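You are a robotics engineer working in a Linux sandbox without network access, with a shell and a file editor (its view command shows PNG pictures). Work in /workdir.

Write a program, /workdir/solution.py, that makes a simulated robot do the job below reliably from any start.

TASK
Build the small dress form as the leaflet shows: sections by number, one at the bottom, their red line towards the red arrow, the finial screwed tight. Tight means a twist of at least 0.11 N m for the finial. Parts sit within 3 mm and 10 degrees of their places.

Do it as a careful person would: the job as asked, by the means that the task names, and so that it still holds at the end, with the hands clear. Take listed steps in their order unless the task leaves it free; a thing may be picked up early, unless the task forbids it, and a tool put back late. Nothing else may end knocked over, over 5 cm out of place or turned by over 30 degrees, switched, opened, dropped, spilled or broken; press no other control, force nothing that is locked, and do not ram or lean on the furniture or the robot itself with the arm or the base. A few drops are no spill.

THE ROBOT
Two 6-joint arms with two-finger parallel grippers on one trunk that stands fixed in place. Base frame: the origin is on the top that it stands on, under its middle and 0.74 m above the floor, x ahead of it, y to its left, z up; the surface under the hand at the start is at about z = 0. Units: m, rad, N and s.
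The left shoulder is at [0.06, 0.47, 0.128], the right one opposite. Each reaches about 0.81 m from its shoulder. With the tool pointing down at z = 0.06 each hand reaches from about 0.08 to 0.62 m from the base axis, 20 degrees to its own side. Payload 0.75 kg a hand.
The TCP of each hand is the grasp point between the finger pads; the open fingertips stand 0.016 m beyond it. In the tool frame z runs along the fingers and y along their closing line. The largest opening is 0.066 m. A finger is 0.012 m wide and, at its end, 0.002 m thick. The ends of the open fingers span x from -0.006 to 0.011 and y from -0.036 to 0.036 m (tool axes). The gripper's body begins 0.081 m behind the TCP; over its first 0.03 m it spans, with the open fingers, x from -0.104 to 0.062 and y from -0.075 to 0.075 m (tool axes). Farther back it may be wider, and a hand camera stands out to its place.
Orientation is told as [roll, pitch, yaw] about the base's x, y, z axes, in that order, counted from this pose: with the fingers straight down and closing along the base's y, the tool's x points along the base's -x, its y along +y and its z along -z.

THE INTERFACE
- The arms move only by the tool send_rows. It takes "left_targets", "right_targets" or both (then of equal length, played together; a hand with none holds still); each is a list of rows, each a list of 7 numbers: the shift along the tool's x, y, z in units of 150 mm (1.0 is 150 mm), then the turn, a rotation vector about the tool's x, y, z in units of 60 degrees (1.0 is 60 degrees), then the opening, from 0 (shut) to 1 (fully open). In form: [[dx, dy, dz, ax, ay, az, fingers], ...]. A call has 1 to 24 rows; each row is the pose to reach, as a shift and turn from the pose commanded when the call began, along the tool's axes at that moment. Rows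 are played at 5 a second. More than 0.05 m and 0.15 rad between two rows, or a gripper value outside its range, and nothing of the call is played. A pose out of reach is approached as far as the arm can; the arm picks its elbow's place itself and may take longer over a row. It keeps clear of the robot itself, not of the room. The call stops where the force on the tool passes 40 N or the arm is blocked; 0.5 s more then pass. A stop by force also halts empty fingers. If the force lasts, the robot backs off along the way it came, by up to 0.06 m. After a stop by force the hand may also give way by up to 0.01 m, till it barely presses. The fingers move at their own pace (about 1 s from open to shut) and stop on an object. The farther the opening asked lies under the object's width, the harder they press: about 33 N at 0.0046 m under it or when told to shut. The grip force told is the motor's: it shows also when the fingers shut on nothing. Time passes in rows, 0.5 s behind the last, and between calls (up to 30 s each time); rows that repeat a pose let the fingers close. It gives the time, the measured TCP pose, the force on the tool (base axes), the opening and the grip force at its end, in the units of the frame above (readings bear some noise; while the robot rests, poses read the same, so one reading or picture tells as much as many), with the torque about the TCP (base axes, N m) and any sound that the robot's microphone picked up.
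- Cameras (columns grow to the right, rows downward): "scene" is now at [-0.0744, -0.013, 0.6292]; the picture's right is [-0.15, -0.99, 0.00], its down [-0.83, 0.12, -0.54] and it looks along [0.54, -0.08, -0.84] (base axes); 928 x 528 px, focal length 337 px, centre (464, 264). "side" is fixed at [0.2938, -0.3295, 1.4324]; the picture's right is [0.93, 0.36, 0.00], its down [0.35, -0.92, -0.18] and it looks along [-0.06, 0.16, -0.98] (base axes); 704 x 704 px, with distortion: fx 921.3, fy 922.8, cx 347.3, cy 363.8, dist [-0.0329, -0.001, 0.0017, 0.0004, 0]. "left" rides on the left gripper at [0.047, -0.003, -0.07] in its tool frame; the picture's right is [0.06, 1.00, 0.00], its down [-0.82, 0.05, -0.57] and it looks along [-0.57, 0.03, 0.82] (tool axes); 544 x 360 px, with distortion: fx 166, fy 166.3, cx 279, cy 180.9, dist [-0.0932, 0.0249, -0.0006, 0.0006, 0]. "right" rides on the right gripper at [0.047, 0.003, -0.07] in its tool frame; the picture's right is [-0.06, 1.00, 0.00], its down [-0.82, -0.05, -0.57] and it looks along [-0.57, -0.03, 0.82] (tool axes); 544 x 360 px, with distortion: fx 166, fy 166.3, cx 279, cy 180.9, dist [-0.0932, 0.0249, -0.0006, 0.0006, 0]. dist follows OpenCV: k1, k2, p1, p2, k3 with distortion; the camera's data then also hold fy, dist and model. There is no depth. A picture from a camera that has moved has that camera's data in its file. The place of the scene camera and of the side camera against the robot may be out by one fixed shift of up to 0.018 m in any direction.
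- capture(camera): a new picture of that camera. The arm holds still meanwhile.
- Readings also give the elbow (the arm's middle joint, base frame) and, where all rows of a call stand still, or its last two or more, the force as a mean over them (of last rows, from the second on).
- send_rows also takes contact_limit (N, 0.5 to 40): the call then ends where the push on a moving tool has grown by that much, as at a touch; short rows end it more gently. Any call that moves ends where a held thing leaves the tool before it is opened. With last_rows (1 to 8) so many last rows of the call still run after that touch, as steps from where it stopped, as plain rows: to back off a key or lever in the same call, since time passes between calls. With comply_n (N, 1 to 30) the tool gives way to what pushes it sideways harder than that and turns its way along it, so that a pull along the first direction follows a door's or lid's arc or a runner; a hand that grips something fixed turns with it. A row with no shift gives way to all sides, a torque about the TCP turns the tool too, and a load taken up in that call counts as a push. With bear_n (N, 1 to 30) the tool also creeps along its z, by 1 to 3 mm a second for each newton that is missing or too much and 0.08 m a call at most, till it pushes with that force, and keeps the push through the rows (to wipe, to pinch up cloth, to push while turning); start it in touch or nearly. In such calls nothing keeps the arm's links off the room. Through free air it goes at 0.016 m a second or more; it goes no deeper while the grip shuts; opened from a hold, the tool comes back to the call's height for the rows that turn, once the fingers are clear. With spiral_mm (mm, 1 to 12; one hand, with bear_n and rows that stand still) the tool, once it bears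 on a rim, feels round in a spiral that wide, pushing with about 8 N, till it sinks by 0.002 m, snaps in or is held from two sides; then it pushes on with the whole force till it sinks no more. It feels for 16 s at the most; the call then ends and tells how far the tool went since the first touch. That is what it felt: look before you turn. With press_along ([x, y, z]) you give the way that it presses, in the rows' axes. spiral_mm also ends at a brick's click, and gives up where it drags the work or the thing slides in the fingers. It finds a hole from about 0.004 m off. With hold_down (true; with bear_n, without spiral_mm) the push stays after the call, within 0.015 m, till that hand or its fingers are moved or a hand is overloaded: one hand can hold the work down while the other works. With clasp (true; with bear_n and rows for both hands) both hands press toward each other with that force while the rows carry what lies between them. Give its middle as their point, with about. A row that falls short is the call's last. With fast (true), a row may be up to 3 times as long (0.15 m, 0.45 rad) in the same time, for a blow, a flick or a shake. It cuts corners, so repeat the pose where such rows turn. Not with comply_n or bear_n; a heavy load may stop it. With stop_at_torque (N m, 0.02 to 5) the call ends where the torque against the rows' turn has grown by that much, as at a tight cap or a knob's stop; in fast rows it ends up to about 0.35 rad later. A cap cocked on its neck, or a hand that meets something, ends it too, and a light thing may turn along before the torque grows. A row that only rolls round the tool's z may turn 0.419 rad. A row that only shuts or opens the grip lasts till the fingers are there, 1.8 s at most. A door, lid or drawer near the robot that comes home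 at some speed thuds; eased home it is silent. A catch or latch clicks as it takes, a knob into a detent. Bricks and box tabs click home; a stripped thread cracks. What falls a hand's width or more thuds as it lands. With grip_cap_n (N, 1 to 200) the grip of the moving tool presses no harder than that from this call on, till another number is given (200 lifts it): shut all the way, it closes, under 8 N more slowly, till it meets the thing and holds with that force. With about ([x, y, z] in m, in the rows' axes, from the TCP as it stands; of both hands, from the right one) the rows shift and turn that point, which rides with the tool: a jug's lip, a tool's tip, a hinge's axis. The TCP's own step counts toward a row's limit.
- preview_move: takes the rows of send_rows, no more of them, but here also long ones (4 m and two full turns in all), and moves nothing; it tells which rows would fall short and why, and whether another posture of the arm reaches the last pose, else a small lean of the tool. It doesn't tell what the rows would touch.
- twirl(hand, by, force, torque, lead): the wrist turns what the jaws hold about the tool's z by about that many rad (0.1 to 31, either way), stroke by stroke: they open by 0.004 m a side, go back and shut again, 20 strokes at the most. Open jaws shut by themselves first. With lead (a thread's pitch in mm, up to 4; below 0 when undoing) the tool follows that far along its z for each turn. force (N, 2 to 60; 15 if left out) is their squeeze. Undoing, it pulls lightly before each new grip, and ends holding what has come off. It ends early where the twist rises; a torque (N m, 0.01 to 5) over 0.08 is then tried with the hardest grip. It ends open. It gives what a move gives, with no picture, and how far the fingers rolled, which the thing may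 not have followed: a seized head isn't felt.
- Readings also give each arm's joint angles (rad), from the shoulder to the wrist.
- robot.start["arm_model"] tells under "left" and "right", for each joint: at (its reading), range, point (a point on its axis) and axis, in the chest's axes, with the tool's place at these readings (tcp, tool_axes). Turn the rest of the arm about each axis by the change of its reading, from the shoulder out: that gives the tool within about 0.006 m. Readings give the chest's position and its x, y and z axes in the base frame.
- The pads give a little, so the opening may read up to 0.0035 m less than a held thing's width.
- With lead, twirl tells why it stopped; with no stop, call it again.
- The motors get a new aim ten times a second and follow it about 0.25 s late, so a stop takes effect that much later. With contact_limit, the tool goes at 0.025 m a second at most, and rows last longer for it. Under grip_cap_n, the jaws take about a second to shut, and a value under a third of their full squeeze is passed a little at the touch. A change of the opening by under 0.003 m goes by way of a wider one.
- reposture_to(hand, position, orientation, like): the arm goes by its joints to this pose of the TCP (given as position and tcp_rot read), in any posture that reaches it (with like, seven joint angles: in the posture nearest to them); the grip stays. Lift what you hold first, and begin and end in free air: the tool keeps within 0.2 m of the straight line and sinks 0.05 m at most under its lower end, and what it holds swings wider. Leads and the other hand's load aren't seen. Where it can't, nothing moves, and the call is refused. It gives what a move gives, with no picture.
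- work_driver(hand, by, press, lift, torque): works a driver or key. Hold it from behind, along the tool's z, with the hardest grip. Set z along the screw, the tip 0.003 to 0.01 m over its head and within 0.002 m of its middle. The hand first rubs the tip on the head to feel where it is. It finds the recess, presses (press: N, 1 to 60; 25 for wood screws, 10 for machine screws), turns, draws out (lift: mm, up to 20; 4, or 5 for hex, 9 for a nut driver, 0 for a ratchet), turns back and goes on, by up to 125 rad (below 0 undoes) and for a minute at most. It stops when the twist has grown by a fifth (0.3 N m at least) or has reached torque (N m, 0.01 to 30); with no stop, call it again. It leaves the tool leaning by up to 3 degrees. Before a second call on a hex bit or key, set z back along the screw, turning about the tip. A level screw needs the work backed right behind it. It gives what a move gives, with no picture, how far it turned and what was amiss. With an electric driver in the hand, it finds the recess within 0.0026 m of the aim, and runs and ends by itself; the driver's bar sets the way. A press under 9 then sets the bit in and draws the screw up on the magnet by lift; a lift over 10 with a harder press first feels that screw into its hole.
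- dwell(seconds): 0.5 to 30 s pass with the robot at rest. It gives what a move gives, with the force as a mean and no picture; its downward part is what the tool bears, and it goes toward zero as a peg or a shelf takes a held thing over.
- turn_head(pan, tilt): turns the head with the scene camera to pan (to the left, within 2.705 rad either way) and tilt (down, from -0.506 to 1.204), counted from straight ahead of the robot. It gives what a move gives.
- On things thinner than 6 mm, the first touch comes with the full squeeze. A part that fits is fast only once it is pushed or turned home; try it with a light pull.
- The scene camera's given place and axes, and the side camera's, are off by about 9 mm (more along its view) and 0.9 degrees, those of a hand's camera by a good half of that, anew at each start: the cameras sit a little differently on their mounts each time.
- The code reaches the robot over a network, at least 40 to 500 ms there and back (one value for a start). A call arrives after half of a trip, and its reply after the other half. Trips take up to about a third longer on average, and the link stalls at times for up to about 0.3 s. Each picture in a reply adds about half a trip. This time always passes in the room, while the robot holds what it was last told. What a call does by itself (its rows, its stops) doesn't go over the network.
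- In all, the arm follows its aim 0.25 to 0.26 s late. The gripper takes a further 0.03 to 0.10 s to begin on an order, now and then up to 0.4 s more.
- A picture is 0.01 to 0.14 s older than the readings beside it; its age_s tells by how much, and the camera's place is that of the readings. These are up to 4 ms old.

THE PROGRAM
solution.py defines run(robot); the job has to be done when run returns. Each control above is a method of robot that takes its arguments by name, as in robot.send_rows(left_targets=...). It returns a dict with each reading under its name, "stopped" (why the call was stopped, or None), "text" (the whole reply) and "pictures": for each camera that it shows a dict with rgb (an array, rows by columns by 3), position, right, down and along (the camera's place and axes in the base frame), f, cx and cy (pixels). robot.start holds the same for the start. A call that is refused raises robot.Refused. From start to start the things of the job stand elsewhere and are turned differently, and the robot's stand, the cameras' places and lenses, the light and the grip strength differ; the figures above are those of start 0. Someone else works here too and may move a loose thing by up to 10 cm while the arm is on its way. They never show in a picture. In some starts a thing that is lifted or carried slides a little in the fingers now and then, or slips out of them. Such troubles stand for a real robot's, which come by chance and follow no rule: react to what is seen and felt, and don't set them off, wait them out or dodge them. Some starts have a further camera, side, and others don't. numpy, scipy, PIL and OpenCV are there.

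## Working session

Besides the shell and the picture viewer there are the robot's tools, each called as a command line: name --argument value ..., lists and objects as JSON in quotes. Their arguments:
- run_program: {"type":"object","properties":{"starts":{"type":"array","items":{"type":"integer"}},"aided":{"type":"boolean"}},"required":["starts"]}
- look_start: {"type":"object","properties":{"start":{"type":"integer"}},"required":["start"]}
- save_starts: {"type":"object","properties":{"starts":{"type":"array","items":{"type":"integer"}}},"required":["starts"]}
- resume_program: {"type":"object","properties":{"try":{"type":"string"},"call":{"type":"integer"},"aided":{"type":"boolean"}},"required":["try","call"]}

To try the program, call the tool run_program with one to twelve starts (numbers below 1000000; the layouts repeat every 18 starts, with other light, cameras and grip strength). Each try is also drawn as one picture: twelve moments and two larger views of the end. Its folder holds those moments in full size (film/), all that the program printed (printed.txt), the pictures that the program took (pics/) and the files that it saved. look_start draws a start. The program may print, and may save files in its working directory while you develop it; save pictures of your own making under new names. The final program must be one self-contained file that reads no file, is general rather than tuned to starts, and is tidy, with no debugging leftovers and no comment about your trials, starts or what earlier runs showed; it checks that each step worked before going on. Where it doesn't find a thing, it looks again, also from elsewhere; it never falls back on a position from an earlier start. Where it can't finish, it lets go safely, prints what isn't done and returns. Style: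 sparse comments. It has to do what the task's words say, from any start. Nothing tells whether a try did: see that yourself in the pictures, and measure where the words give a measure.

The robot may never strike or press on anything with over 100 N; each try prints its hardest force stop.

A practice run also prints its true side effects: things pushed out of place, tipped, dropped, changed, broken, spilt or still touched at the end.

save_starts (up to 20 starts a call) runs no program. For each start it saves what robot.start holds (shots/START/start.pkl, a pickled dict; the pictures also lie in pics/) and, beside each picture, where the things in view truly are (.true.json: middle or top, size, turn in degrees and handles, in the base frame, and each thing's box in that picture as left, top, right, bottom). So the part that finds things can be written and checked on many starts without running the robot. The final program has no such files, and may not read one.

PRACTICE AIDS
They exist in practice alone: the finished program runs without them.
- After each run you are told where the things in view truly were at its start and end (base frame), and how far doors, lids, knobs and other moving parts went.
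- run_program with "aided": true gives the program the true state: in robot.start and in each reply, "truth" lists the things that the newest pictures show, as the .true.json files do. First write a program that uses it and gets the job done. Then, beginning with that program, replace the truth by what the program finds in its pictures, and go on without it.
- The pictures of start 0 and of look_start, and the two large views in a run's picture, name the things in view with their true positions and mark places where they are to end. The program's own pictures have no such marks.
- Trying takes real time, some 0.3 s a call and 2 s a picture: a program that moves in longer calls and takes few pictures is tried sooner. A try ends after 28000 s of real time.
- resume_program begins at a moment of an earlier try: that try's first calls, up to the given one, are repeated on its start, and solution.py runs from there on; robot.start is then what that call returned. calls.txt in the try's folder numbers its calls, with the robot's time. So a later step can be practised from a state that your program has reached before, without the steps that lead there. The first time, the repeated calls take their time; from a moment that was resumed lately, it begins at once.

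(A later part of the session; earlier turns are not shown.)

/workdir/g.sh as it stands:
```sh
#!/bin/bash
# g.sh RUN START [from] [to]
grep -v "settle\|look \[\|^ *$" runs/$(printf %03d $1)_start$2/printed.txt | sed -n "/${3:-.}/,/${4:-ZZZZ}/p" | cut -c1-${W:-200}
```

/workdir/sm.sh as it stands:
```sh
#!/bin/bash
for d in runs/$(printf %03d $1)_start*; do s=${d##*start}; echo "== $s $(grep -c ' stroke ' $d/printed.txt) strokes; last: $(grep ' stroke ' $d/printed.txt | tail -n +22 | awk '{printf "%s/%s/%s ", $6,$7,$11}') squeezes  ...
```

```bash
cd /workdir; cp -r src old/src_030; N=4 ./sm.sh 30 | cut -c1-150; W=150 ./g.sh 30 114 "CHECKPOINT spacer" | head -42
```

```text
== 104 25 strokes; last: 0/-50/0.04 0/-50/0.08 1/-49/0.21 2/-49/0.14  squeezes 2
== 105 24 strokes; last: 0/-50/0.03 1/-48/0.25 2/-27/-0.28  squeezes 2
== 108 24 strokes; last: 0/-50/-0.04 1/-49/0.19 2/-49/0.18  squeezes 2
      1  330   643s v74 rejected right lean 54
== 112 26 strokes; last: 0/-50/-0.02 1/-49/0.19 1/-49/0.02 1/-50/0.08 2/-50/0.13  squeezes 2
== 114 0 strokes; last:  squeezes 0
      1 Trying again: the spacer does not come down on the board.
      1 Trying again: the spacer could not be gripped.
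      3 Trying again: the spacer is not to be found.
      1 Trying again: the spacer sticks on the pole.
== 123 24 strokes; last: 0/-50/0.00 1/-49/0.23 2/-49/0.23  squeezes 2
== 125 24 strokes; last: 0/-50/0.06 1/-49/0.09 2/-26/-0.23  squeezes 2
      2   54   131s v21 rejected right lean 56
== 135 28 strokes; last: 0/-50/0.01 0/-49/0.08 0/-49/0.10 0/-49/0.08 1/-49/0.19 1/-50/0.11 2/-50/0.12  squeezes 2
== 139 24 strokes; last: 0/-50/-0.04 1/-49/0.25 2/-49/0.13  squeezes 2
== 152 24 strokes; last: 0/-50/0.06 1/-49/0.19 2/-49/0.20  squeezes 2
== 156 24 strokes; last: 0/-50/-0.04 1/-49/0.21 2/-49/0.15  squeezes 2
== 41 24 strokes; last: 0/-50/-0.04 1/-50/0.18 2/-35/-0.34  squeezes 2
  54   127s v21 CHECKPOINT spacer
  55   127s v21 plan spacer [166.2 -252.6 14.9] yaw 2.3 tilt 90.0 right lean 90 pick [0.0 -120.0 24.0] yaw -0.0 tilt 90.0
  57   133s v22 inspect spacer 0.38 0.02 <0.3 0.4 -0.0 t90/90> own <-5.3 -0.5 -0.1 t90/90>
  59   137s v23 survey spacer 0.73 <0.9 0.4 -0.1 t90/90>
  59   137s v23 strays 4 [-130.0 376.6] []
  60   137s v23 plan spacer [166.9 -252.6 14.9] yaw 30.5 tilt 90.0 right lean 90 pick [0.0 -120.0 24.0] yaw -0.0 tilt 90.0
  62   144s v24 inspect spacer 0.38 0.02 <0.0 0.3 -0.0 t90/90> own <-4.4 -0.7 -0.1 t90/90>
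  64   147s v25 strays 4 [-130.0 376.6] ['spacer']
  66   150s v26 survey spacer 0.34 <-488.6 871.5 -0.1 t90/90>
  66   150s v26 strays 4 [-130.0 376.6] ['spacer']
  68   153s v27 survey neck piece 0.38 <-0.4 0.0 0.1 t0/0>
  70   159s v28 survey spacer 0.33 <1.5 11.0 0.3 t90/90>
  72   162s v29 survey spacer 0.63 <0.4 6.2 0.5 t90/90>
  74   167s v29 plan spacer [166.4 -246.8 15.5] yaw 20.0 tilt 90.0 right lean 90 pick [0.0 -120.0 24.0] yaw -0.0 tilt 90.0
  76   171s v30 inspect spacer 0.34 0.02 <0.5 4.1 0.0 t90/90> own <-0.3 4.3 0.1 t90/90>
  79   176s v31 strays 4 [-130.0 376.6] ['spacer']
  81   179s v32 survey spacer 0.34 <-488.9 871.2 -0.1 t90/90>
  81   179s v32 strays 4 [-130.0 376.6] ['spacer']
  83   182s v33 survey neck piece 0.34 <-6.3 -4.4 4.6 t90/0>
  85   188s v34 survey spacer 0.33 <-203.6 709.9 0.0 t90/90>
  87   191s v35 survey spacer 0.61 <-1.1 5.5 0.4 t90/90>
  89   196s v35 plan spacer [164.9 -247.5 15.4] yaw 177.7 tilt 90.0 right lean 90 pick [0.0 -120.0 24.0] yaw -0.0 tilt 90.0
  91   200s v36 inspect spacer 0.29 0.02 <0.4 4.3 -0.1 t90/90> own <-4.8 4.3 -0.2 t90/90>
  94   206s v37 strays 4 [-130.0 376.6] ['spacer']
  96   208s v38 survey spacer 0.38 <74.8 958.8 0.3 t90/90>
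  96   208s v38 strays 4 [-130.0 376.6] ['spacer']
  98   212s v39 survey neck piece 0.38 <-0.9 -0.2 0.1 t0/0>
 100   218s v40 survey spacer 0.35 <-199.2 710.5 0.1 t90/90>
 106   228s v43 survey spacer 0.31 <108.3 -209.6 -0.1 t90/90>
 110   234s v45 survey spacer 0.43 <-94.9 722.9 -0.0 t90/90>
 110   234s v45 survey section 4 0.33 <-0.8 -1.6 0.0 y-11 t0/0>
 113   242s v46 survey spacer 0.55 <-0.1 -50.5 -0.1 t90/90>
 114   242s v46 plan spacer [165.9 -303.5 14.9] yaw 175.0 tilt 90.0 right lean 56 pick [-90.0 -90.0 29.0] yaw 49.9 tilt 0.0
 116   250s v47 inspect spacer 0.56 0.60 <-0.1 -49.6 -0.2 t90/90> own <-0.2 -49.6 0.1 t90/90>
 119   255s v47 gripped 28.6 [1.3 0.5 -1.3] <-0.1 -49.2 -0.2 t90/90>
 124   267s v48 set down [2.1 0.7 10.6 | 1.2 -1.0 -0.2] <0.1 -48.3 0.6 t2/0>
Trying again: the spacer does not come down on the board.
 124   267s v48 TROUBLE (true [-88.0 -41.0 39.0] yaw 161 tilt 0)
 127   269s v50 in hand 0.27 [0.8 0.4 0.6 | 1.2 0.6 0.0] err <0.7 -49.4 0.0 t2/1> gap 28.6
 128   269s v51 strays 1 [-90.0 -90.0] []
 131   285s v51 set down [-0.7 0.1 -0.2 | 0.0 0.2 0.1] <-0.7 -48.9 -0.2 t0/2>
 138   300s v53 PLACED pole 0.54 [0.9 0.0 -0.0 | -0.0 0.4 0.0] true <0.2 -0.0 -0.5 t0/0> pole (true [-50.0 0.0 143.0] yaw -90 tilt 0)
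```

```bash
cd /workdir && wc -l src/*.py && cat lib.py g.sh sm.sh
```

```text
  232 src/arm.py
  246 src/base.py
  219 src/bench.py
   86 src/dbg.py
  470 src/job.py
  144 src/kit.py
  119 src/plan.py
  221 src/see.py
    6 src/x0.py
   23 src/x1.py
   68 src/x2.py
   26 src/x3.py
   20 src/x4.py
    6 src/x5.py
   29 src/x6.py
 1915 total
import pickle,glob,json,os,sys
for _f in os.environ.get('SRC','base dbg arm kit see plan bench job').split(): exec(compile(open(f'/workdir/src/{_f}.py').read(),f'/workdir/src/{_f}.py','exec'))
np.set_printoptions(precision=2,suppress=True,linewidth=200)
class Fake:
    def __init__(s,n=0): s.start=pickle.load(open(f'/workdir/shots/{n}/start.pkl','rb'))
def load(run,start='*'): return pickle.load(open(glob.glob(f'/workdir/runs/{int(run):03d}_start{start}/log.pkl')[0],'rb'))
def view_of(d):
    v=View(dict(rgb=cv2.imdecode(d['png'],1),right=X,down=Y,along=Z,position=Z,f=d['focal'][0],fy=d['focal'][1],cx=d['centre'][0]+.5,cy=d['centre'][1]+.5,dist=d['dist']),d['gains'])
    v.pose=Pose(*d['pose']); v.d=d; v.name=d['name']; TRUTH.clear(); TRUTH.update(d['truth'])
    if 'hidden' in d: v.hidden=cv2.imdecode(d['hidden'],0)>0
    return v
def save(n,a):
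    a=np.clip(a,0,255).astype(np.uint8); cv2.imwrite('/workdir/v/'+n+'.png',np.ascontiguousarray(a[...,::-1]) if a.ndim==3 else a)
def tile(ims,cols):
    ims=[a if a.ndim==3 else np.dstack([a]*3) for a in ims]
    H=max(a.shape[0] for a in ims);W=max(a.shape[1] for a in ims)
    ims=[np.pad(a,((0,H-a.shape[0]),(0,W-a.shape[1]),(0,0))) for a in ims]
    while len(ims)%cols: ims.append(ims[0]*0)
    return np.vstack([np.hstack(ims[i:i+cols]) for i in range(0,len(ims),cols)])
def plane(v,P,ext,res,ticks=0.01):
    a,b=np.meshgrid(np.arange(ext[0],ext[1],res),np.arange(ext[3],ext[2],-res))
    uv=v.project(P(np.stack([a,b,a*0],-1))).astype(np.float32)
    im=np.clip(cv2.remap(v.rgb,uv[...,0],uv[...,1],cv2.INTER_CUBIC),0,255)
    if ticks:
        m=(np.abs(wrap(a,ticks))<res*.99)&(np.abs(wrap(b,ticks))<res*.99); im[m]=[0,255,255]
        im[(np.abs(a)<res*2)&(np.abs(b)<res*2)]=[255,0,0]
    return im
def crop(v,p,r,size=380,gamma=1,pts=None):
    u=v.project(np.array(p,float)); k=size/(2*r)
    im=cv2.warpAffine(v.rgb,np.array([[k,0,size/2-k*u[0]],[0,k,size/2-k*u[1]]]),(size,size),flags=cv2.INTER_CUBIC)
    im=(np.clip(im,0,255)/255)**gamma*255
    if pts is not None:
        for q in (v.project(pts)-u)*k+size/2:
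            if np.abs(q).max()<5000: cv2.circle(im,(int(round(q[0])),int(round(q[1]))),1,(255,0,255),-1)
    return np.ascontiguousarray(im[::-1,::-1]) if v.name!='scene' else im
def job_at(run,start,call):
    cp=load(run,start)['cp'][call]; f=Fake(0); f.start=dict(f.start,**cp['start']); j=restore(f,cp); TRUTH.update(cp['truth']); return j
#!/bin/bash
# g.sh RUN START [from] [to]
grep -v "settle\|look \[\|^ *$" runs/$(printf %03d $1)_start$2/printed.txt | sed -n "/${3:-.}/,/${4:-ZZZZ}/p" | cut -c1-${W:-200}
#!/bin/bash
for d in runs/$(printf %03d $1)_start*; do s=${d##*start}; echo "== $s $(grep -c ' stroke ' $d/printed.txt) strokes; last: $(grep ' stroke ' $d/printed.txt | tail -n +22 | awk '{printf "%s/%s/%s ", $6,$7,$11}') squeezes $(grep -c squeeze $d/printed.txt)"; grep "Trying\|heard\|FOOT\|Stopped\|no longer\|Traceback\|Error\|dragged\|rejected\|shortfall" $d/printed.txt | cut -c1-140 | uniq -c -f3 | head -${N:-8}; done
```

```bash
cd /workdir && cat src/base.py src/dbg.py src/arm.py src/kit.py
```

```text
"""Builds the dress form: pole, spacer, sections one to seven, neck piece, finial.

All places are in the board's frame: origin on the table under the board's middle, x ahead, z up.
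The grid on the board calibrates the cameras and, through them, the arms.
"""
import contextlib
import itertools

import cv2
import numpy as np
from scipy import ndimage
from scipy.spatial.transform import Rotation

X, Y, Z = np.eye(3)
DEG = np.pi / 180
DOWN = np.diag([-1.0, 1.0, -1.0])
MAT = 0.009
BOARD = np.array([0.14, 0.43])
GRID = 0.05
MAT_COLOUR = np.array([96.0, 120.0, 97.0])


class Trouble(Exception):
    """A step did not work."""


class Stopped(Trouble):
    """A move ended early."""


class Lost(Trouble):
    """Trying again would not help."""


def rot(vector):
    return Rotation.from_rotvec(vector).as_matrix()


def rotvec(matrix):
    return Rotation.from_matrix(matrix).as_rotvec()


def norm(v):
    return np.linalg.norm(v, axis=-1)


def unit(v):
    return v / np.maximum(norm(v), 1e-12)[..., None]


def dot(a, b):
    return (a * b).sum(-1)


def wrap(value, period=2 * np.pi):
    return (value + period / 2) % period - period / 2


def ramp(value, low, high):
    return np.clip((value - low) / (high - low), 0, 1)


def blur(image, size):
    return cv2.GaussianBlur(image.astype(np.float32), (0, 0), size)


class Pose:
    def __init__(self, p=(0, 0, 0), R=np.eye(3)):
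        self.p, self.R = np.array(p, float), np.array(R, float)

    def __matmul__(self, other):
        return Pose(self(other.p), self.R @ other.R)

    def __call__(self, points):
        return np.asarray(points) @ self.R.T + self.p

    def __add__(self, step):
        """Shifted by three numbers, and turned about its own origin by three more."""
        return Pose(self.p + step[:3], rot(step[3:]) @ self.R if len(step) > 3 else self.R)

    def __sub__(self, other):
        return np.r_[self.p - other.p, rotvec(self.R @ other.R.T)]

    @property
    def inv(self):
        return Pose(-self.p @ self.R, self.R.T)

    @property
    def yaw(self):
        return np.arctan2(self.R[1, 0], self.R[0, 0])

    @property
    def tilt(self):
        return np.arccos(np.clip(self.R[2, 2], -1, 1))


def upright(p, yaw=0.0):
    return Pose(p, rot(Z * yaw))


def tool(p, heading, lean=0.0):
    """A hand pose whose fingers point down, swung towards the heading by the lean."""
    return Pose(p, rot(Z * heading) @ rot(-Y * lean) @ DOWN)


class View:
    """A picture with its camera; the colours are balanced on the green mat."""

    def __init__(self, picture, gains=None):
        self.raw = np.asarray(picture['rgb'])[..., :3].astype(np.float32)
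        smooth = blur(self.raw, 1)
        lit = (smooth[..., 1] > 25) & (smooth.max(2) < 245)
        greenness = lambda balance: lit * (np.log(smooth * balance + 8) @ [-1.2, 2, -0.8])
        if gains is None:
            gains = MAT_COLOUR / np.median(smooth[greenness(1) >= np.percentile(greenness(1), 94)], axis=0)
        for _ in range(2):
            green = greenness(gains) > 0.3
            if green.sum() > 12000:
                gains = MAT_COLOUR / np.median(smooth[green], axis=0)
        self.green = cv2.morphologyEx(green.astype(np.uint8), cv2.MORPH_CLOSE, np.ones((5, 5), np.uint8))
        self.gains, self.rgb = gains, (self.raw * gains).astype(np.float32)
        axes = np.array([picture['right'], picture['down'], picture['along']]).T
        self.told = Pose(picture['position'], rot(rotvec(axes)))
        self.pose = self.told
        self.focal = np.array([picture['f'], picture.get('fy', picture['f'])])
        self.centre = np.array([picture['cx'], picture['cy']]) - 0.5
        self.dist = np.array(picture.get('dist', np.zeros(5)), float)

    def distortion(self, x, y):
        k1, k2, p1, p2, k3 = self.dist
        r = np.minimum(x * x + y * y, 6)
        return (1 + r * (k1 + r * (k2 + r * k3)),
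                2 * p1 * x * y + p2 * (r + 2 * x * x), p1 * (r + 2 * y * y) + 2 * p2 * x * y)

    def project(self, points):
        q = (points - self.pose.p) @ self.pose.R
        depth = np.maximum(q[..., 2], 0.1 * norm(q) + 1e-9)
        x, y = q[..., 0] / depth, q[..., 1] / depth
        gain, dx, dy = self.distortion(x, y)
        return np.stack([x * gain + dx, y * gain + dy], -1) * self.focal + self.centre

    def rays(self, pixels):
        """Directions in the camera's axes."""
        u, v = np.moveaxis((pixels - self.centre) / self.focal, -1, 0)
        x, y = u, v
        for _ in range(24):
            gain, dx, dy = self.distortion(x, y)
            x, y = (x + (u - dx) / gain) / 2, (y + (v - dy) / gain) / 2
        return np.stack([x, y, np.ones_like(x)], -1)

    def on_level(self, pixels, height):
        rays = self.rays(np.asarray(pixels, float)) @ self.pose.R.T
        return self.pose.p + rays * ((height - self.pose.p[2]) / np.minimum(rays[..., 2], -1e-3))[..., None]


def grid_points(view):
    """Rays to the mat's lines, the axis that each line fixes, metres per pixel across it, and a weight."""
    mat = cv2.erode(view.green, np.ones((7, 7), np.uint8), borderValue=0)
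    gy, gx = np.gradient(cv2.GaussianBlur(np.log(view.rgb.mean(2) + 10), (0, 0), 1.1))
    (xy, xx), yy = np.gradient(gx), np.gradient(gy, axis=0)
    curve = np.hypot((xx - yy) / 2, xy) - (xx + yy) / 2
    on = (mat > 0) & (curve > 0.008)
    angle = 0.5 * np.arctan2(2 * xy[on], (xx - yy)[on]) + np.pi / 2
    across = np.c_[np.cos(angle), np.sin(angle)]
    offset = across * (0.8 * dot(np.c_[gx[on], gy[on]], across) / curve[on])[:, None]
    pixels = np.argwhere(on)[:, ::-1] + offset
    places = view.on_level(pixels, MAT)
    along = np.abs(view.on_level(pixels + across[:, ::-1] * [1, -1], MAT) - places)[:, :2]
    axis = along.argmin(1)
    scale = np.abs(view.on_level(pixels + across, MAT) - places)[np.arange(len(axis)), axis] + 1e-5
    keep = ((np.abs(offset).max(1, initial=0) < 0.52) & (along.min(1, initial=1) < 0.4 * scale) & (scale < 0.004)
            & (norm(places - view.pose.p) < max(0.5, 1.5 * view.pose.p[2])))
    return view.rays(pixels[keep]), axis[keep], scale[keep], np.minimum(curve[on][keep] / 0.02, 1)


def fit_grid(view, search=0.0):
    """The camera's pose from the mat's grid, with its information matrix, or None."""
    rays, axis, scale, weight = grid_points(view)
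    if min(np.sum(axis == 0), np.sum(axis == 1)) < 30:
        return None
    origin = np.array([GRID / 2, 0])
    index = np.arange(len(axis))

    def refine(pose):
        for width in (5, 4, 3, 2, 1.5, 1, 1, 0.7, 0.7):
            way = rays @ pose.R.T
            way = way * ((MAT - pose.p[2]) / np.minimum(way[:, 2], -1e-3))[:, None]
            miss = wrap((pose.p + way)[index, axis] - origin[axis], GRID) / scale
            normal = np.eye(3)[axis] - np.outer(way[index, axis] / way[:, 2], Z)
            slope = np.c_[normal, np.cross(way, normal)] / scale[:, None]
            trust = weight / (1 + (miss / width) ** 2) ** 2
            information = slope.T @ (slope * trust[:, None])
            pose = pose + np.linalg.solve(information + np.diag([1e4] * 3 + [1e2] * 3), -slope.T @ (trust * miss))
        return weight[np.abs(miss) < 0.8].sum() / weight.sum(), pose, information

    starts = [view.pose]
    if search:
        some = np.argsort(scale)[:len(axis) * 4 // 5:max(1, len(axis) // 400)]
        turns = rot(list(itertools.product(np.arange(-search, search + 1e-6, 2 * DEG), repeat=3))) @ view.pose.R
        way = np.einsum('kij,nj->kni', turns, rays[some])
        run = np.where(axis[some] == 0, way[..., 0], way[..., 1]) / np.maximum(-way[..., 2], 1e-3)
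        found = []
        for rise in np.linspace(-0.016, 0.016, 5):
            place = run * (view.pose.p[2] + rise - MAT) + (view.pose.p[:2] - origin)[axis[some]]
            phase = (np.exp(2j * np.pi / GRID * place) * weight[some]) @ np.eye(2)[axis[some]]
            strength = np.abs(phase).sum(1)
            for k in np.argsort(-strength)[:2]:
                shift = np.r_[-np.angle(phase[k]) * GRID / (2 * np.pi), rise]
                found.append((strength[k], Pose(view.pose.p + shift, turns[k])))
        starts += [pose for _, pose in sorted(found, key=lambda f: -f[0])[:4]]
    share, pose, information = max(map(refine, starts), key=lambda f: f[0])
    pose.p[:2] = view.pose.p[:2] + wrap(pose.p[:2] - view.pose.p[:2], GRID)
    return (pose, information) if share > 0.65 else None


def fit_board(view):
    """As fit_grid, for a camera that may be out by a whole square: the board's outline settles which."""
    fit = fit_grid(view, 8 * DEG)
    if fit is None:
        return None
    guess, view.pose = view.pose, fit[0]
    lit = view.rgb[::3, ::3].max(2) > 60
    places = view.on_level(np.argwhere(lit)[:, ::-1] * 3, MAT)[:, :2]
    green = view.green[::3, ::3][lit] > 0

    def misfit(shift):
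        inside = (np.abs(places + shift[:2]) < BOARD).all(1)
        return np.sum(inside != green) + 4 * (norm(fit[0].p + shift - guess.p) / 0.02) ** 2

    shifts = [np.array([i, j, 0]) * GRID for i in (-1, 0, 1) for j in (-1, 0, 1)]
    return fit[0] + min(shifts, key=misfit), fit[1]


def find_board(view):
    """The rough pose of the robot's base in the board's frame, or None."""
    green = cv2.morphologyEx(view.green, cv2.MORPH_OPEN, np.ones((5, 5), np.uint8))
    labels, count = ndimage.label(cv2.dilate(green, np.ones((25, 25), np.uint8)))
    found = []
    for k in range(1, count + 1):
        places = view.on_level(np.argwhere((labels == k) & (green > 0))[::3, ::-1], MAT)[:, :2]
        middle, size, angle = cv2.minAreaRect(places.astype(np.float32))
        if size[0] > size[1]:
            size, angle = size[::-1], angle + 90
        found.append((norm(np.array(size) - 2 * BOARD), upright([*middle, 0], wrap(angle * DEG, np.pi)).inv))
    error, base = min(found, key=lambda f: f[0], default=(1, None))
    return base if error < 0.12 else None
import pickle, time
LOG = {'views': [], 'moves': []}
TRUTH = {}
CLOCK = [0, 0]
def fmt(d):
    d = np.asarray(d, float)
    return '[' + ' '.join('%.1f' % x for x in d[:3] * 1e3) + (' | ' + ' '.join('%.1f' % x for x in d[3:] / DEG) if len(d) > 3 else '') + ']'
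def fp(p):
    return 'None' if p is None else fmt(p.p) + ' yaw %.1f tilt %.1f' % (p.yaw / DEG, p.tilt / DEG)
def note(*a):
    print('%4d %5.0fs v%d' % (CLOCK[1], CLOCK[0], len(LOG['views'])), *a)
def truth(name):
    k = [n for n in TRUTH if name in n]
    if not k: return None
    t = TRUTH[k[0]]; b = TRUTH['dress form kit board']
    W = upright([*b['centre'][:2], 0], (b['yaw'] + 90) * DEG).inv
    P = W @ upright(t['centre'], t['yaw'] * DEG); P.t = t['tilt']
    return P
def ft(name):
    t = truth(name)
    return '' if t is None else '(true %s yaw %.0f tilt %d)' % (fmt(t.p), t.yaw / DEG, t.t)
class Spy:
    def __init__(s, robot):
        s.r = robot; s.start = robot.start; s.Refused = robot.Refused; s.see(robot.start)
    def see(s, r):
        for t in r.get('truth') or []: TRUTH[t['name']] = t
        if 'clock' in r: CLOCK[0] = r['clock']
    def __getattr__(s, n):
        def f(**k):
            CLOCK[1] += 1
            r = getattr(s.r, n)(**k); s.see(r)
            extra = [l for l in r['text'].split('\n') if not l.startswith(('clock', 'left_', 'right_', 'chest', 'head', 'taken', 'stops so far', 'left joints', 'right joints')) and 'every row is in reach' not in l]
            if extra: note('   >>', n, {a: b for a, b in k.items() if 'targets' not in a}, ' / '.join(extra))
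            return r
        return f
def keep_view(name, view, arm=None, fit=None):
    d = dict(name=name, call=CLOCK[1], png=cv2.imencode('.png', view.raw.astype(np.uint8))[1], pose=(view.pose.p, view.pose.R), focal=view.focal, centre=view.centre, dist=view.dist, gains=view.gains, truth=dict(TRUTH),
             fit=fit and (fit[0].p, fit[0].R, fit[1]))
    if arm: d.update(read=(arm.read.p, arm.read.R), aim=(arm.aim.p, arm.aim.R), tcp=(arm.pose.p, arm.pose.R), eye=(arm.eye.p, arm.eye.R), mount=(arm.mount.p, arm.mount.R), gap=arm.gap, force=arm.force, torque=arm.torque, base=(arm.base.p, arm.base.R))
    LOG['views'].append(d)
def keep_move(arm, options):
    LOG['moves'].append(dict(name=arm.name, call=CLOCK[1], t=CLOCK[0], read=(arm.read.p, arm.read.R), aim=(arm.aim.p, arm.aim.R), q=arm.joints(arm.read), qa=arm.joints(arm.aim), force=arm.force, torque=arm.torque, gap=arm.gap, options=options))
def state(arm, *a):
    note(arm.name, *a, 'at', fmt(arm.pose.p), 'lag', fmt(arm.read - arm.aim), 'F', arm.force, 'T', arm.torque, 'gap %.1f' % (arm.gap * 1e3))
def dump():
    pickle.dump(LOG, open('log.pkl', 'wb'))
TN = {'pole': 'pole', 'spacer': 'spacer', 'neck piece': 'neck', 'finial': 'finial', **{f'section {k + 1}': n for k, n in enumerate('thigh hip belly waist rib bust shoulder'.split())}}
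def true_pose(part):
    P = truth(TN[part.name])
    return P and P @ Pose([0, -part.hold[1], 0])

def plain(o, parts):
    if isinstance(o, Pose): return ('Pose', o.p, o.R)
    if isinstance(o, Part): return ('Part', parts.index(o))
    if isinstance(o, (list, tuple)): return ('L' if isinstance(o, list) else 'T', [plain(x, parts) for x in o])
    if isinstance(o, (View, Arm, Spy)): return ('V', None)
    return ('V', o.copy() if isinstance(o, np.ndarray) else o)
def unplain(o, parts):
    if o[0] == 'Pose': return Pose(o[1], o[2])
    if o[0] == 'Part': return parts[o[1]]
    if o[0] in 'LT': return (list if o[0] == 'L' else tuple)(unplain(x, parts) for x in o[1])
    return o[1]
def checkpoint(job, label):
    f = lambda o, skip: {k: plain(v, job.parts) for k, v in vars(o).items() if k not in skip}
    start = {k: v for k, v in job.robot.start.items() if k != 'pictures'}
    LOG.setdefault('cp', {})[CLOCK[1]] = dict(label=label, job=f(job, ('robot', 'arms', 'parts')), arms=[f(a, ('robot', 'reply')) for a in job.arms], poses=plain([p.pose for p in job.parts], job.parts), truth=dict(TRUTH), clock=list(CLOCK), start=start)
    note('CHECKPOINT', label)
def restore(robot, cp):
    job = Job(robot)
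    new = dict(TRUTH); TRUTH.update(cp['truth']); TRUTH.update(new); CLOCK[1] = cp['clock'][1]
    for k, v in cp['job'].items(): setattr(job, k, unplain(v, job.parts))
    for p, pose in zip(job.parts, unplain(cp['poses'], job.parts)): p.pose = pose
    job.arms = []
    for d in cp['arms']:
        a = Arm.__new__(Arm); a.robot = robot
        for k, v in d.items(): setattr(a, k, unplain(v, job.parts))
        job.arms.append(a)
    return job

def fe(part, pose, sign=1):
    T = truth(TN[part.name])
    if pose is None: return 'None'
    if T is None: return fp(pose) if sign > 0 else ''
    d = pose(part.hold * Y) - T.p
    return '<%.1f %.1f %.1f%s t%.0f/%d>' % (*(d * 1e3 * sign), ' y%.0f' % (sign * wrap(pose.yaw - T.yaw) / DEG) if part.digit else '', pose.tilt / DEG, T.t)
def fault(job, where, arm, part): pass
OPEN = 0.066
PAD = Pose([0.0035, 0, 0.008])
DEAD_BAND = np.array([2, 9, 6, 3, 3, 3]) / 1000


class Arm:
    """One arm: its kinematics, its calibration against the board, and its moves."""

< truncated lines 341-420 >
... @property
    def pose(self):
        return self.true_for(self.read)

    @property
    def parked(self):
        return norm(self.pose.p - self.home.p) < 0.05

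    @property
    def held(self):
        return self.pose @ self.in_hand

    @property
    def holding(self):
        return self.load is not None and 0.8 * self.load.width - 0.002 < self.gap < self.load.width + 0.002

    @property
    def eye(self):
        """The camera in the tool's frame."""
        return self.mount + self.errors[:6] * np.repeat([0.004, 0.007], 3)

    def look(self, picture=None, search=2 * DEG):
        """A view from the hand; where it shows the grid, the calibration learns from it."""
        view = View(picture or self.robot.capture(camera=self.name)['pictures'][self.name], self.gains)
        self.gains = view.gains
        self.local = self.read.p, np.zeros(6)
        view.pose = self.pose @ self.eye
        fit = fit_grid(view, search) if self.moments.any() else fit_board(view)
        view.fitted = fit is not None and (search > 2 * DEG or norm(fit[0].p - view.pose.p) < 0.015)
        if view.fitted:
            blur = np.linalg.inv(fit[1] + np.eye(6))
            play = np.diag([0.0007] * 3 + [0.003] * 3) ** 2
            slope = self.sensitivity(self.read, (self.read @ self.mount).p)
            weighted = slope.T @ np.linalg.inv(blur + play)
            surprise = fit[0] - self.pose @ self.eye
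            self.moments += weighted @ (surprise + slope @ self.errors)
            self.evidence += weighted @ slope
            self.errors = np.linalg.solve(self.evidence, self.moments)
            rest = play @ np.linalg.solve(blur + play, fit[0] - self.pose @ self.eye)
            self.local = self.read.p, (self.pose @ self.eye + rest) @ self.eye.inv - self.pose
            note(self.name, 'look', fmt(surprise), 'rest', fmt(rest))  #D
        view.pose = self.pose @ self.eye
        keep_view(self.name, view, self, fit)  #D
        return view

    def steer_by(self, view, part):
        """Where the grid is out of sight, a part seen from elsewhere tells where the hand is."""
        quality, seen = fit_edges([(view, part.outline)], part.pose, [0.005, 0.005, 0.003, 0, 0, 0])
        if quality > 0.4:
            self.local = self.read.p, part.pose - seen
            view.pose = self.pose @ self.eye
            note('steer by %.2f' % quality, fmt(self.local[1]))  #D

    def rows(self, aims):
        rows, turn = [], np.zeros(3)
        for aim in aims:
            step = self.aim.inv @ aim
            short = rotvec(step.R)
            turn = min(short, short - 2 * np.pi * unit(short), key=lambda way: norm(way - turn))
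            rows.append([*map(float, np.r_[step.p / 0.15, turn / (60 * DEG), self.opening])])
        return {f'{self.name}_targets': rows}

    def poses(self, q):
        _, _, places, _, axes = self.chain(q)
        return list(map(Pose, places, axes))

    def send(self, aims, **options):
        step = aims[0] - self.aim
        if norm(step[:3]) > 0.045 or norm(step[3:]) > 0.14:
            aims = [self.aim + step / 2, *aims]
        for first in range(0, len(aims), 24):
            batch = aims[first:first + 24]
            try:
                self.take(self.robot.send_rows(**self.rows(batch), **options))
            except self.robot.Refused as refusal:
                self.relax()
                raise Trouble(f'a move was refused ({refusal})')
            self.aim = batch[-1]
            keep_move(self, options)  #D
            if self.reply['stopped'] or 'out of reach' in self.reply['text']:
                self.aim, self.lead = self.read, np.zeros(6)
                raise Stopped(f'the {self.name} arm stopped short ({self.reply["stopped"] or "out of reach"})')

    def follow(self, path, rest=3, free=True, **options):
        """Moves through joint sets, the aim leading each joint by its friction's dead band."""
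        at, aims = self.joints(self.read), []
        for q in path:
            moves = np.abs(q - at) > 0.002
            self.lead = np.where(moves, np.sign(q - at) * DEAD_BAND, self.lead)
            at = np.where(moves, q, at)
            aims.append(q + self.lead)
        self.send(self.poses(aims + aims[-1:] * rest), **options)
        if free:
            self.relax()

    def relax(self):
        """In free air, what is left between aim and reading is sag, and later moves keep it."""
        self.aim = self.poses([self.joints(self.read) + self.lead])[0]

    def path(self, poses, speed):
        at, path = self.read, []
        for pose in poses:
            step = self.reading_for(pose) - at
            count = int(max(norm(step[:3]) / (0.2 * speed), norm(step[3:]) / 0.1)) + 1
            path += [self.joints(at + step * (k + 1) / count) for k in range(count)]
            at = at + step
        return path

    def line(self, *poses, speed=0.1, **options):
        self.follow(self.path(poses, speed), **options)

    def settle(self, pose, within=0.001, frame=Pose(), way=-Z):
        """Comes at a pose anew, every joint turning as it will further along the way, till a frame of the hand is there."""
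        self.relax()
        for _ in range(4):
            miss = pose - self.pose @ frame
            if norm(np.cross(miss[:3], way)) < within and abs(miss[:3] @ way) < 0.0025 and norm(miss[3:]) < DEG:
                break
            goal = (pose + np.clip(-0.3 * miss, -0.0004, 0.0004)) @ frame.inv
            q, onward = [self.joints(self.reading_for(goal + way * gone)) for gone in (0, 0.01)]
            back = q - onward - np.sign(onward - q) * DEAD_BAND
            self.follow([q + back * share for share in (1, 1, 0.7, 0.4, 0.15, 0)])
            note(self.name, '  settle', _, fmt(miss), '->', fmt(pose - self.pose @ frame))  #D

    def sweep(self, route, **options):
        self.follow(self.spaced(route), **options)

    def reaches(self, route, poses):
        """Whether the robot would play a route and some poses after it without meeting itself."""
        path = self.spaced(route)
        aims = self.poses(path[::-len(path) // 16][::-1]) + [self.reading_for(pose) for pose in poses]
        return f'{self.name} hand would fall short' not in self.robot.preview_move(**self.rows(aims))['text']

    def spaced(self, route):
        q = np.vstack([np.linspace(a, b, 400) for a, b in zip(route, route[1:])])
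        _, _, places, _, axes = self.chain(q)
        turns = norm(rotvec(axes[1:] @ axes[:-1].transpose(0, 2, 1)))
        cost = np.r_[0, np.cumsum(np.maximum(norm(np.diff(places, axis=0)) / 0.033, turns / 0.1))]
        stops = np.linspace(0, cost[-1], int(cost[-1]) + 2)[1:]
        return q[np.searchsorted(cost, stops - 1e-9)]

    def grip(self, width, **options):
        self.opening = float(np.clip(width / OPEN, 0, 1))
        with contextlib.suppress(Stopped):
            self.send([self.aim] * 2, **options)
POLE, HOLDER, FOOT, SOCKET = 0.247, 0.035, 0.034, 0.023
PITCH, THREAD = 0.001, 0.006
WOOD, CLOTH, BROWN, HOLE, INK, PLAIN = range(6)
DIGITS = {
    1: [(12.8, 4.2), (18, 6.9), (18, -6.9), (12.5, -6.9), (22.8, -6.9)],
    2: [(12.7, 3.6), (14.2, 5.9), (17.2, 6.4), (20.2, 5.4), (20.9, 2.9), (18.7, -0.6), (14.7, -3.6), (12.7, -7),
        (22.2, -7)],
    3: [(12.8, 4.4), (17.1, 6.6), (20.8, 4.7), (19.8, 1.2), (15.8, 0.2), (20.3, -1), (21.1, -4.3), (17.3, -6.6),
        (12.5, -4.3)],
    4: [(23.8, -3.4), (12.5, -3.4), (20.3, 7.3), (20.3, -7.5)],
    5: [(21.6, 6.5), (13.8, 6.5), (13.3, 0.2), (17.8, 1.4), (21.1, -0.8), (20.8, -4.8), (17.1, -6.5), (12.8, -4.3)],
    6: [(21.7, 4.5), (18.3, 6.6), (14.5, 4.2), (13.7, -1.8), (15.5, -6), (19, -6.6), (21.7, -3.8), (20.8, 0.2),
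        (18, 1), (14.5, -0.8)],
    7: [(8.2, 2.4), (14.2, 2.4), (10.5, -2.6)],
}


def trace(corners, count):
    """Evenly spaced points along a line of corners, with their tangents."""
    corners = np.array(corners, float)
    gone = np.r_[0, np.cumsum(norm(np.diff(corners, axis=0)))]
    at = (np.arange(count) + 0.5) * gone[-1] / count
    index = np.searchsorted(gone, at) - 1
    tangents = unit(np.diff(corners, axis=0))[index]
    return corners[index] + tangents * (at - gone[index])[:, None], tangents


def square(half, centre, count):
    return trace([centre + [x * half, y * half, 0] for x, y in ((1, 1), (-1, 1), (-1, -1), (1, -1), (1, 1))], count)


def edges(eye, groups):
    """An outline as points, tangents and kinds, from groups of (points, tangents, a point inside, kind)."""
    return (np.vstack([points for points, *_ in groups]),
            np.vstack([t * np.sign(dot(np.cross(t, p - inner), eye - p))[:, None] for p, t, inner, _ in groups]),
            np.concatenate([np.full(len(points), kind) for points, *_, kind in groups]))


class Part:
    """A piece of the kit, with its origin half way up its hole and its red line towards -y.

    Its rings are (height, half length, back, front) or (height, radius), in mm.
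    """

    def __init__(self, name, side, rings, digit=None, bore=0, hold=13, squeeze=200):
        self.name, self.side, self.digit, self.bore, self.squeeze = name, side, digit, bore / 1000, squeeze
        self.rings = np.array([ring + ring[-1:] * (4 - len(ring)) for ring in rings]) / 1000
        self.height = self.rings[-1, 0]
        self.reach, back, front = self.rings[:, 1:].max(0)
        self.width = back + front
        self.gap = np.clip(self.width + 0.02, 0.045, OPEN)
        self.hold = np.array([0, (back - front) / 2, hold / 1000 - self.height / 2])
        self.mark = Z * self.height / 2 * bool(digit)
        angle = np.linspace(0, 2 * np.pi, 48, endpoint=False)
        self.circle = np.c_[np.cos(angle), np.sin(angle), 0 * angle]
        x, y, _ = self.circle.T / np.linalg.norm(self.circle, 2.4 if digit else 2, axis=1)
        self.mesh = np.array([np.c_[x * half, y * np.where(y > 0, back, front), 0 * x + z - self.height / 2]
                              for z, half, back, front in self.rings])
        self.cloud = self.mesh[[0, len(rings) // 2, -1], ::4].reshape(-1, 3)
        self.pose, self.last_seen, self.views, self.mirages = None, None, [], []

    def found_at(self, pose):
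        """Where both ends look alike, a lying part counts as toppled from where it stood, or off the board."""
        last = self.last_seen or Pose([*np.clip(pose.p[:2], 0.02 - BOARD, BOARD - 0.02), 0])
        upward = Z + (last.R[:, 2] if last.tilt > 0.8 else unit((pose.p - last.p) * [1, 1, 0]))
        self.pose = self.last_seen = pose @ Pose(R=DOWN) if self.bore and pose.R[:, 2] @ upward < 0 else pose

    def outline(self, eye):
        mesh, top = self.mesh, Z * self.height / 2
        around = unit(np.roll(mesh, -1, 1) - np.roll(mesh, 1, 1))
        up = np.diff(mesh, axis=0)
        facing = dot(np.cross(around[1:] + around[:-1], up), eye - mesh[1:]) > 0
        seen = np.vstack([np.full(48, eye[2] < -top[2]), facing, np.full(48, eye[2] > top[2])])
        rims = seen[1:] != seen[:-1]
        flanks = facing & ~(np.roll(facing, 1, 1) & np.roll(facing, -1, 1))
        groups = [(*trace([p, p + step], int(norm(step) / self.reach * 7) + 1), 0 * top, self.side)
                  for p, step in zip(mesh[:-1][flanks], up[flanks])]
        if eye[2] > top[2] and self.digit:
            rims[-1] = False
            digit = [top + [x / 1000, y / 1000, 0] for x, y in DIGITS[self.digit]]
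            groups += [(mesh[-1], around[-1], top, WOOD), (*square(0.006, top, 24), top, HOLE),
                       (*trace(digit, 30), top, INK)]
        if (abs(eye[2]) if self.bore else -eye[2]) > top[2] + 0.2 * norm(eye) and not self.digit:
            end, centre = (-1, top) if eye[2] > 0 else (0, -top)
            groups.append((mesh[end][~rims[end]], around[end][~rims[end]], centre, PLAIN))
            groups += [(self.circle[::2] * self.bore / 2 + centre, around[0, ::2], centre, HOLE)] * bool(self.bore)
        groups.append((mesh[rims], around[rims], 0 * top, self.side))
        return edges(eye, groups)


def kit():
    """The parts in the leaflet's order."""
    faces = [(40, 28, 25), (42.5, 30.5, 26.7), (39, 26, 25.7), (31, 20, 22), (33, 20.7, 23.5), (38.5, 24, 33.2),
             (42.5, 25, 26), (17.7, 16, 14.5)]
    bulges = {7: [(8, 45, 24, 24), (15, 36, 20, 20)]}
    grips = {5: dict(hold=18), 7: dict(hold=10, squeeze=16)}
    sections = [Part(f'section {k}', CLOTH, [(0, *faces[k - 1]), *bulges.get(k, []), (22, *faces[k])], k,
                     **grips.get(k, {})) for k in DIGITS]
    return [Part('pole', PLAIN, [(0, 5), (POLE * 500, 5), (POLE * 1000, 5)], hold=58),
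            Part('spacer', BROWN, [(0, 15), (8, 13.5), (32, 13.5), (40, 15)], bore=16, hold=22), *sections,
            Part('neck piece', CLOTH, [(0, 13.5), (18, 12.5)], bore=15, hold=12),
            Part('finial', BROWN, [(0, 12.7), (11, 11.7), (17, 13.2), (23, 13.5), (28, 11.5), (32, 5)], hold=20)]


def shank(eye, low, high, count=40):
    """The edges of a stretch of the pole; heights count from its lower end."""
    corners = sorted((np.array([x, y, 0]) for x in (-0.005, 0.005) for y in (-0.005, 0.005)),
                     key=lambda c: np.cross(eye, c)[2] / dot(eye[:2] - c[:2], eye[:2]))[::3]
    stud = 0.003 * unit(np.cross(Z, eye))
    groups = []
    for corner, side in zip(corners, (-stud, stud)):
        line = [corner + (side - corner) * ramp(z, 0.228, 0.236) + Z * z for z in np.linspace(low, high, 60)]
        groups.append((*trace(line, count), Z * low, PLAIN))
    return groups


def pole_edges(low, high):
    def outline(eye):
        across = 0.004 * unit(np.cross(Z, eye))
        lower_end = [(*trace([across, -across], 12), Z, PLAIN)]
        return edges(eye, shank(eye, max(low, 0.003), high) + ([] if low else lower_end))
    return outline


def holder_edges(eye):
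    """The block on the board with the pole in it; the origin is the pole's lower end."""
    middle = Z * HOLDER / 2
    faces = [sign * half for half in (0.015 * X, 0.015 * Y, middle) for sign in (1, -1)]
    groups = shank(eye, HOLDER + 0.02, 0.15, 24)
    for seen, unseen in itertools.product(faces, repeat=2):
        if seen @ unseen == 0 and seen @ (eye - middle - seen) > 0 > unseen @ (eye - middle - unseen):
            along = 0.015 * unit(np.cross(seen, unseen))
            groups.append((*trace(middle + seen + unseen + [along, -along], 10), middle, WOOD))
    return edges(eye, groups)


def foot_edges(eye, bare=True):
    """The foot's rim, arrow, socket and boss; the origin is the socket's mouth, and the arrow points along -y."""
    rim, tangents = trace([[0.068 * np.cos(a), 0.068 * np.sin(a), -0.0325] for a in np.linspace(0, 2 * np.pi, 90)], 48)
    used = rim @ unit(eye * [1, 1, 0]) > -0.03
    arrow = np.array([(-9, -27, -22), (0, -57, -23), (9, -27, -22)]) / 1000
    socket = [(*square(0.0052, 0 * Z, 24), 0 * Z, HOLE), (*square(0.016, 0 * Z, 24), 0 * Z, PLAIN)]
    return edges(eye, [(rim[used], tangents[used], -0.0325 * Z, PLAIN), (*trace(arrow, 24), arrow.mean(0), PLAIN),
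                       *socket * bare])
```

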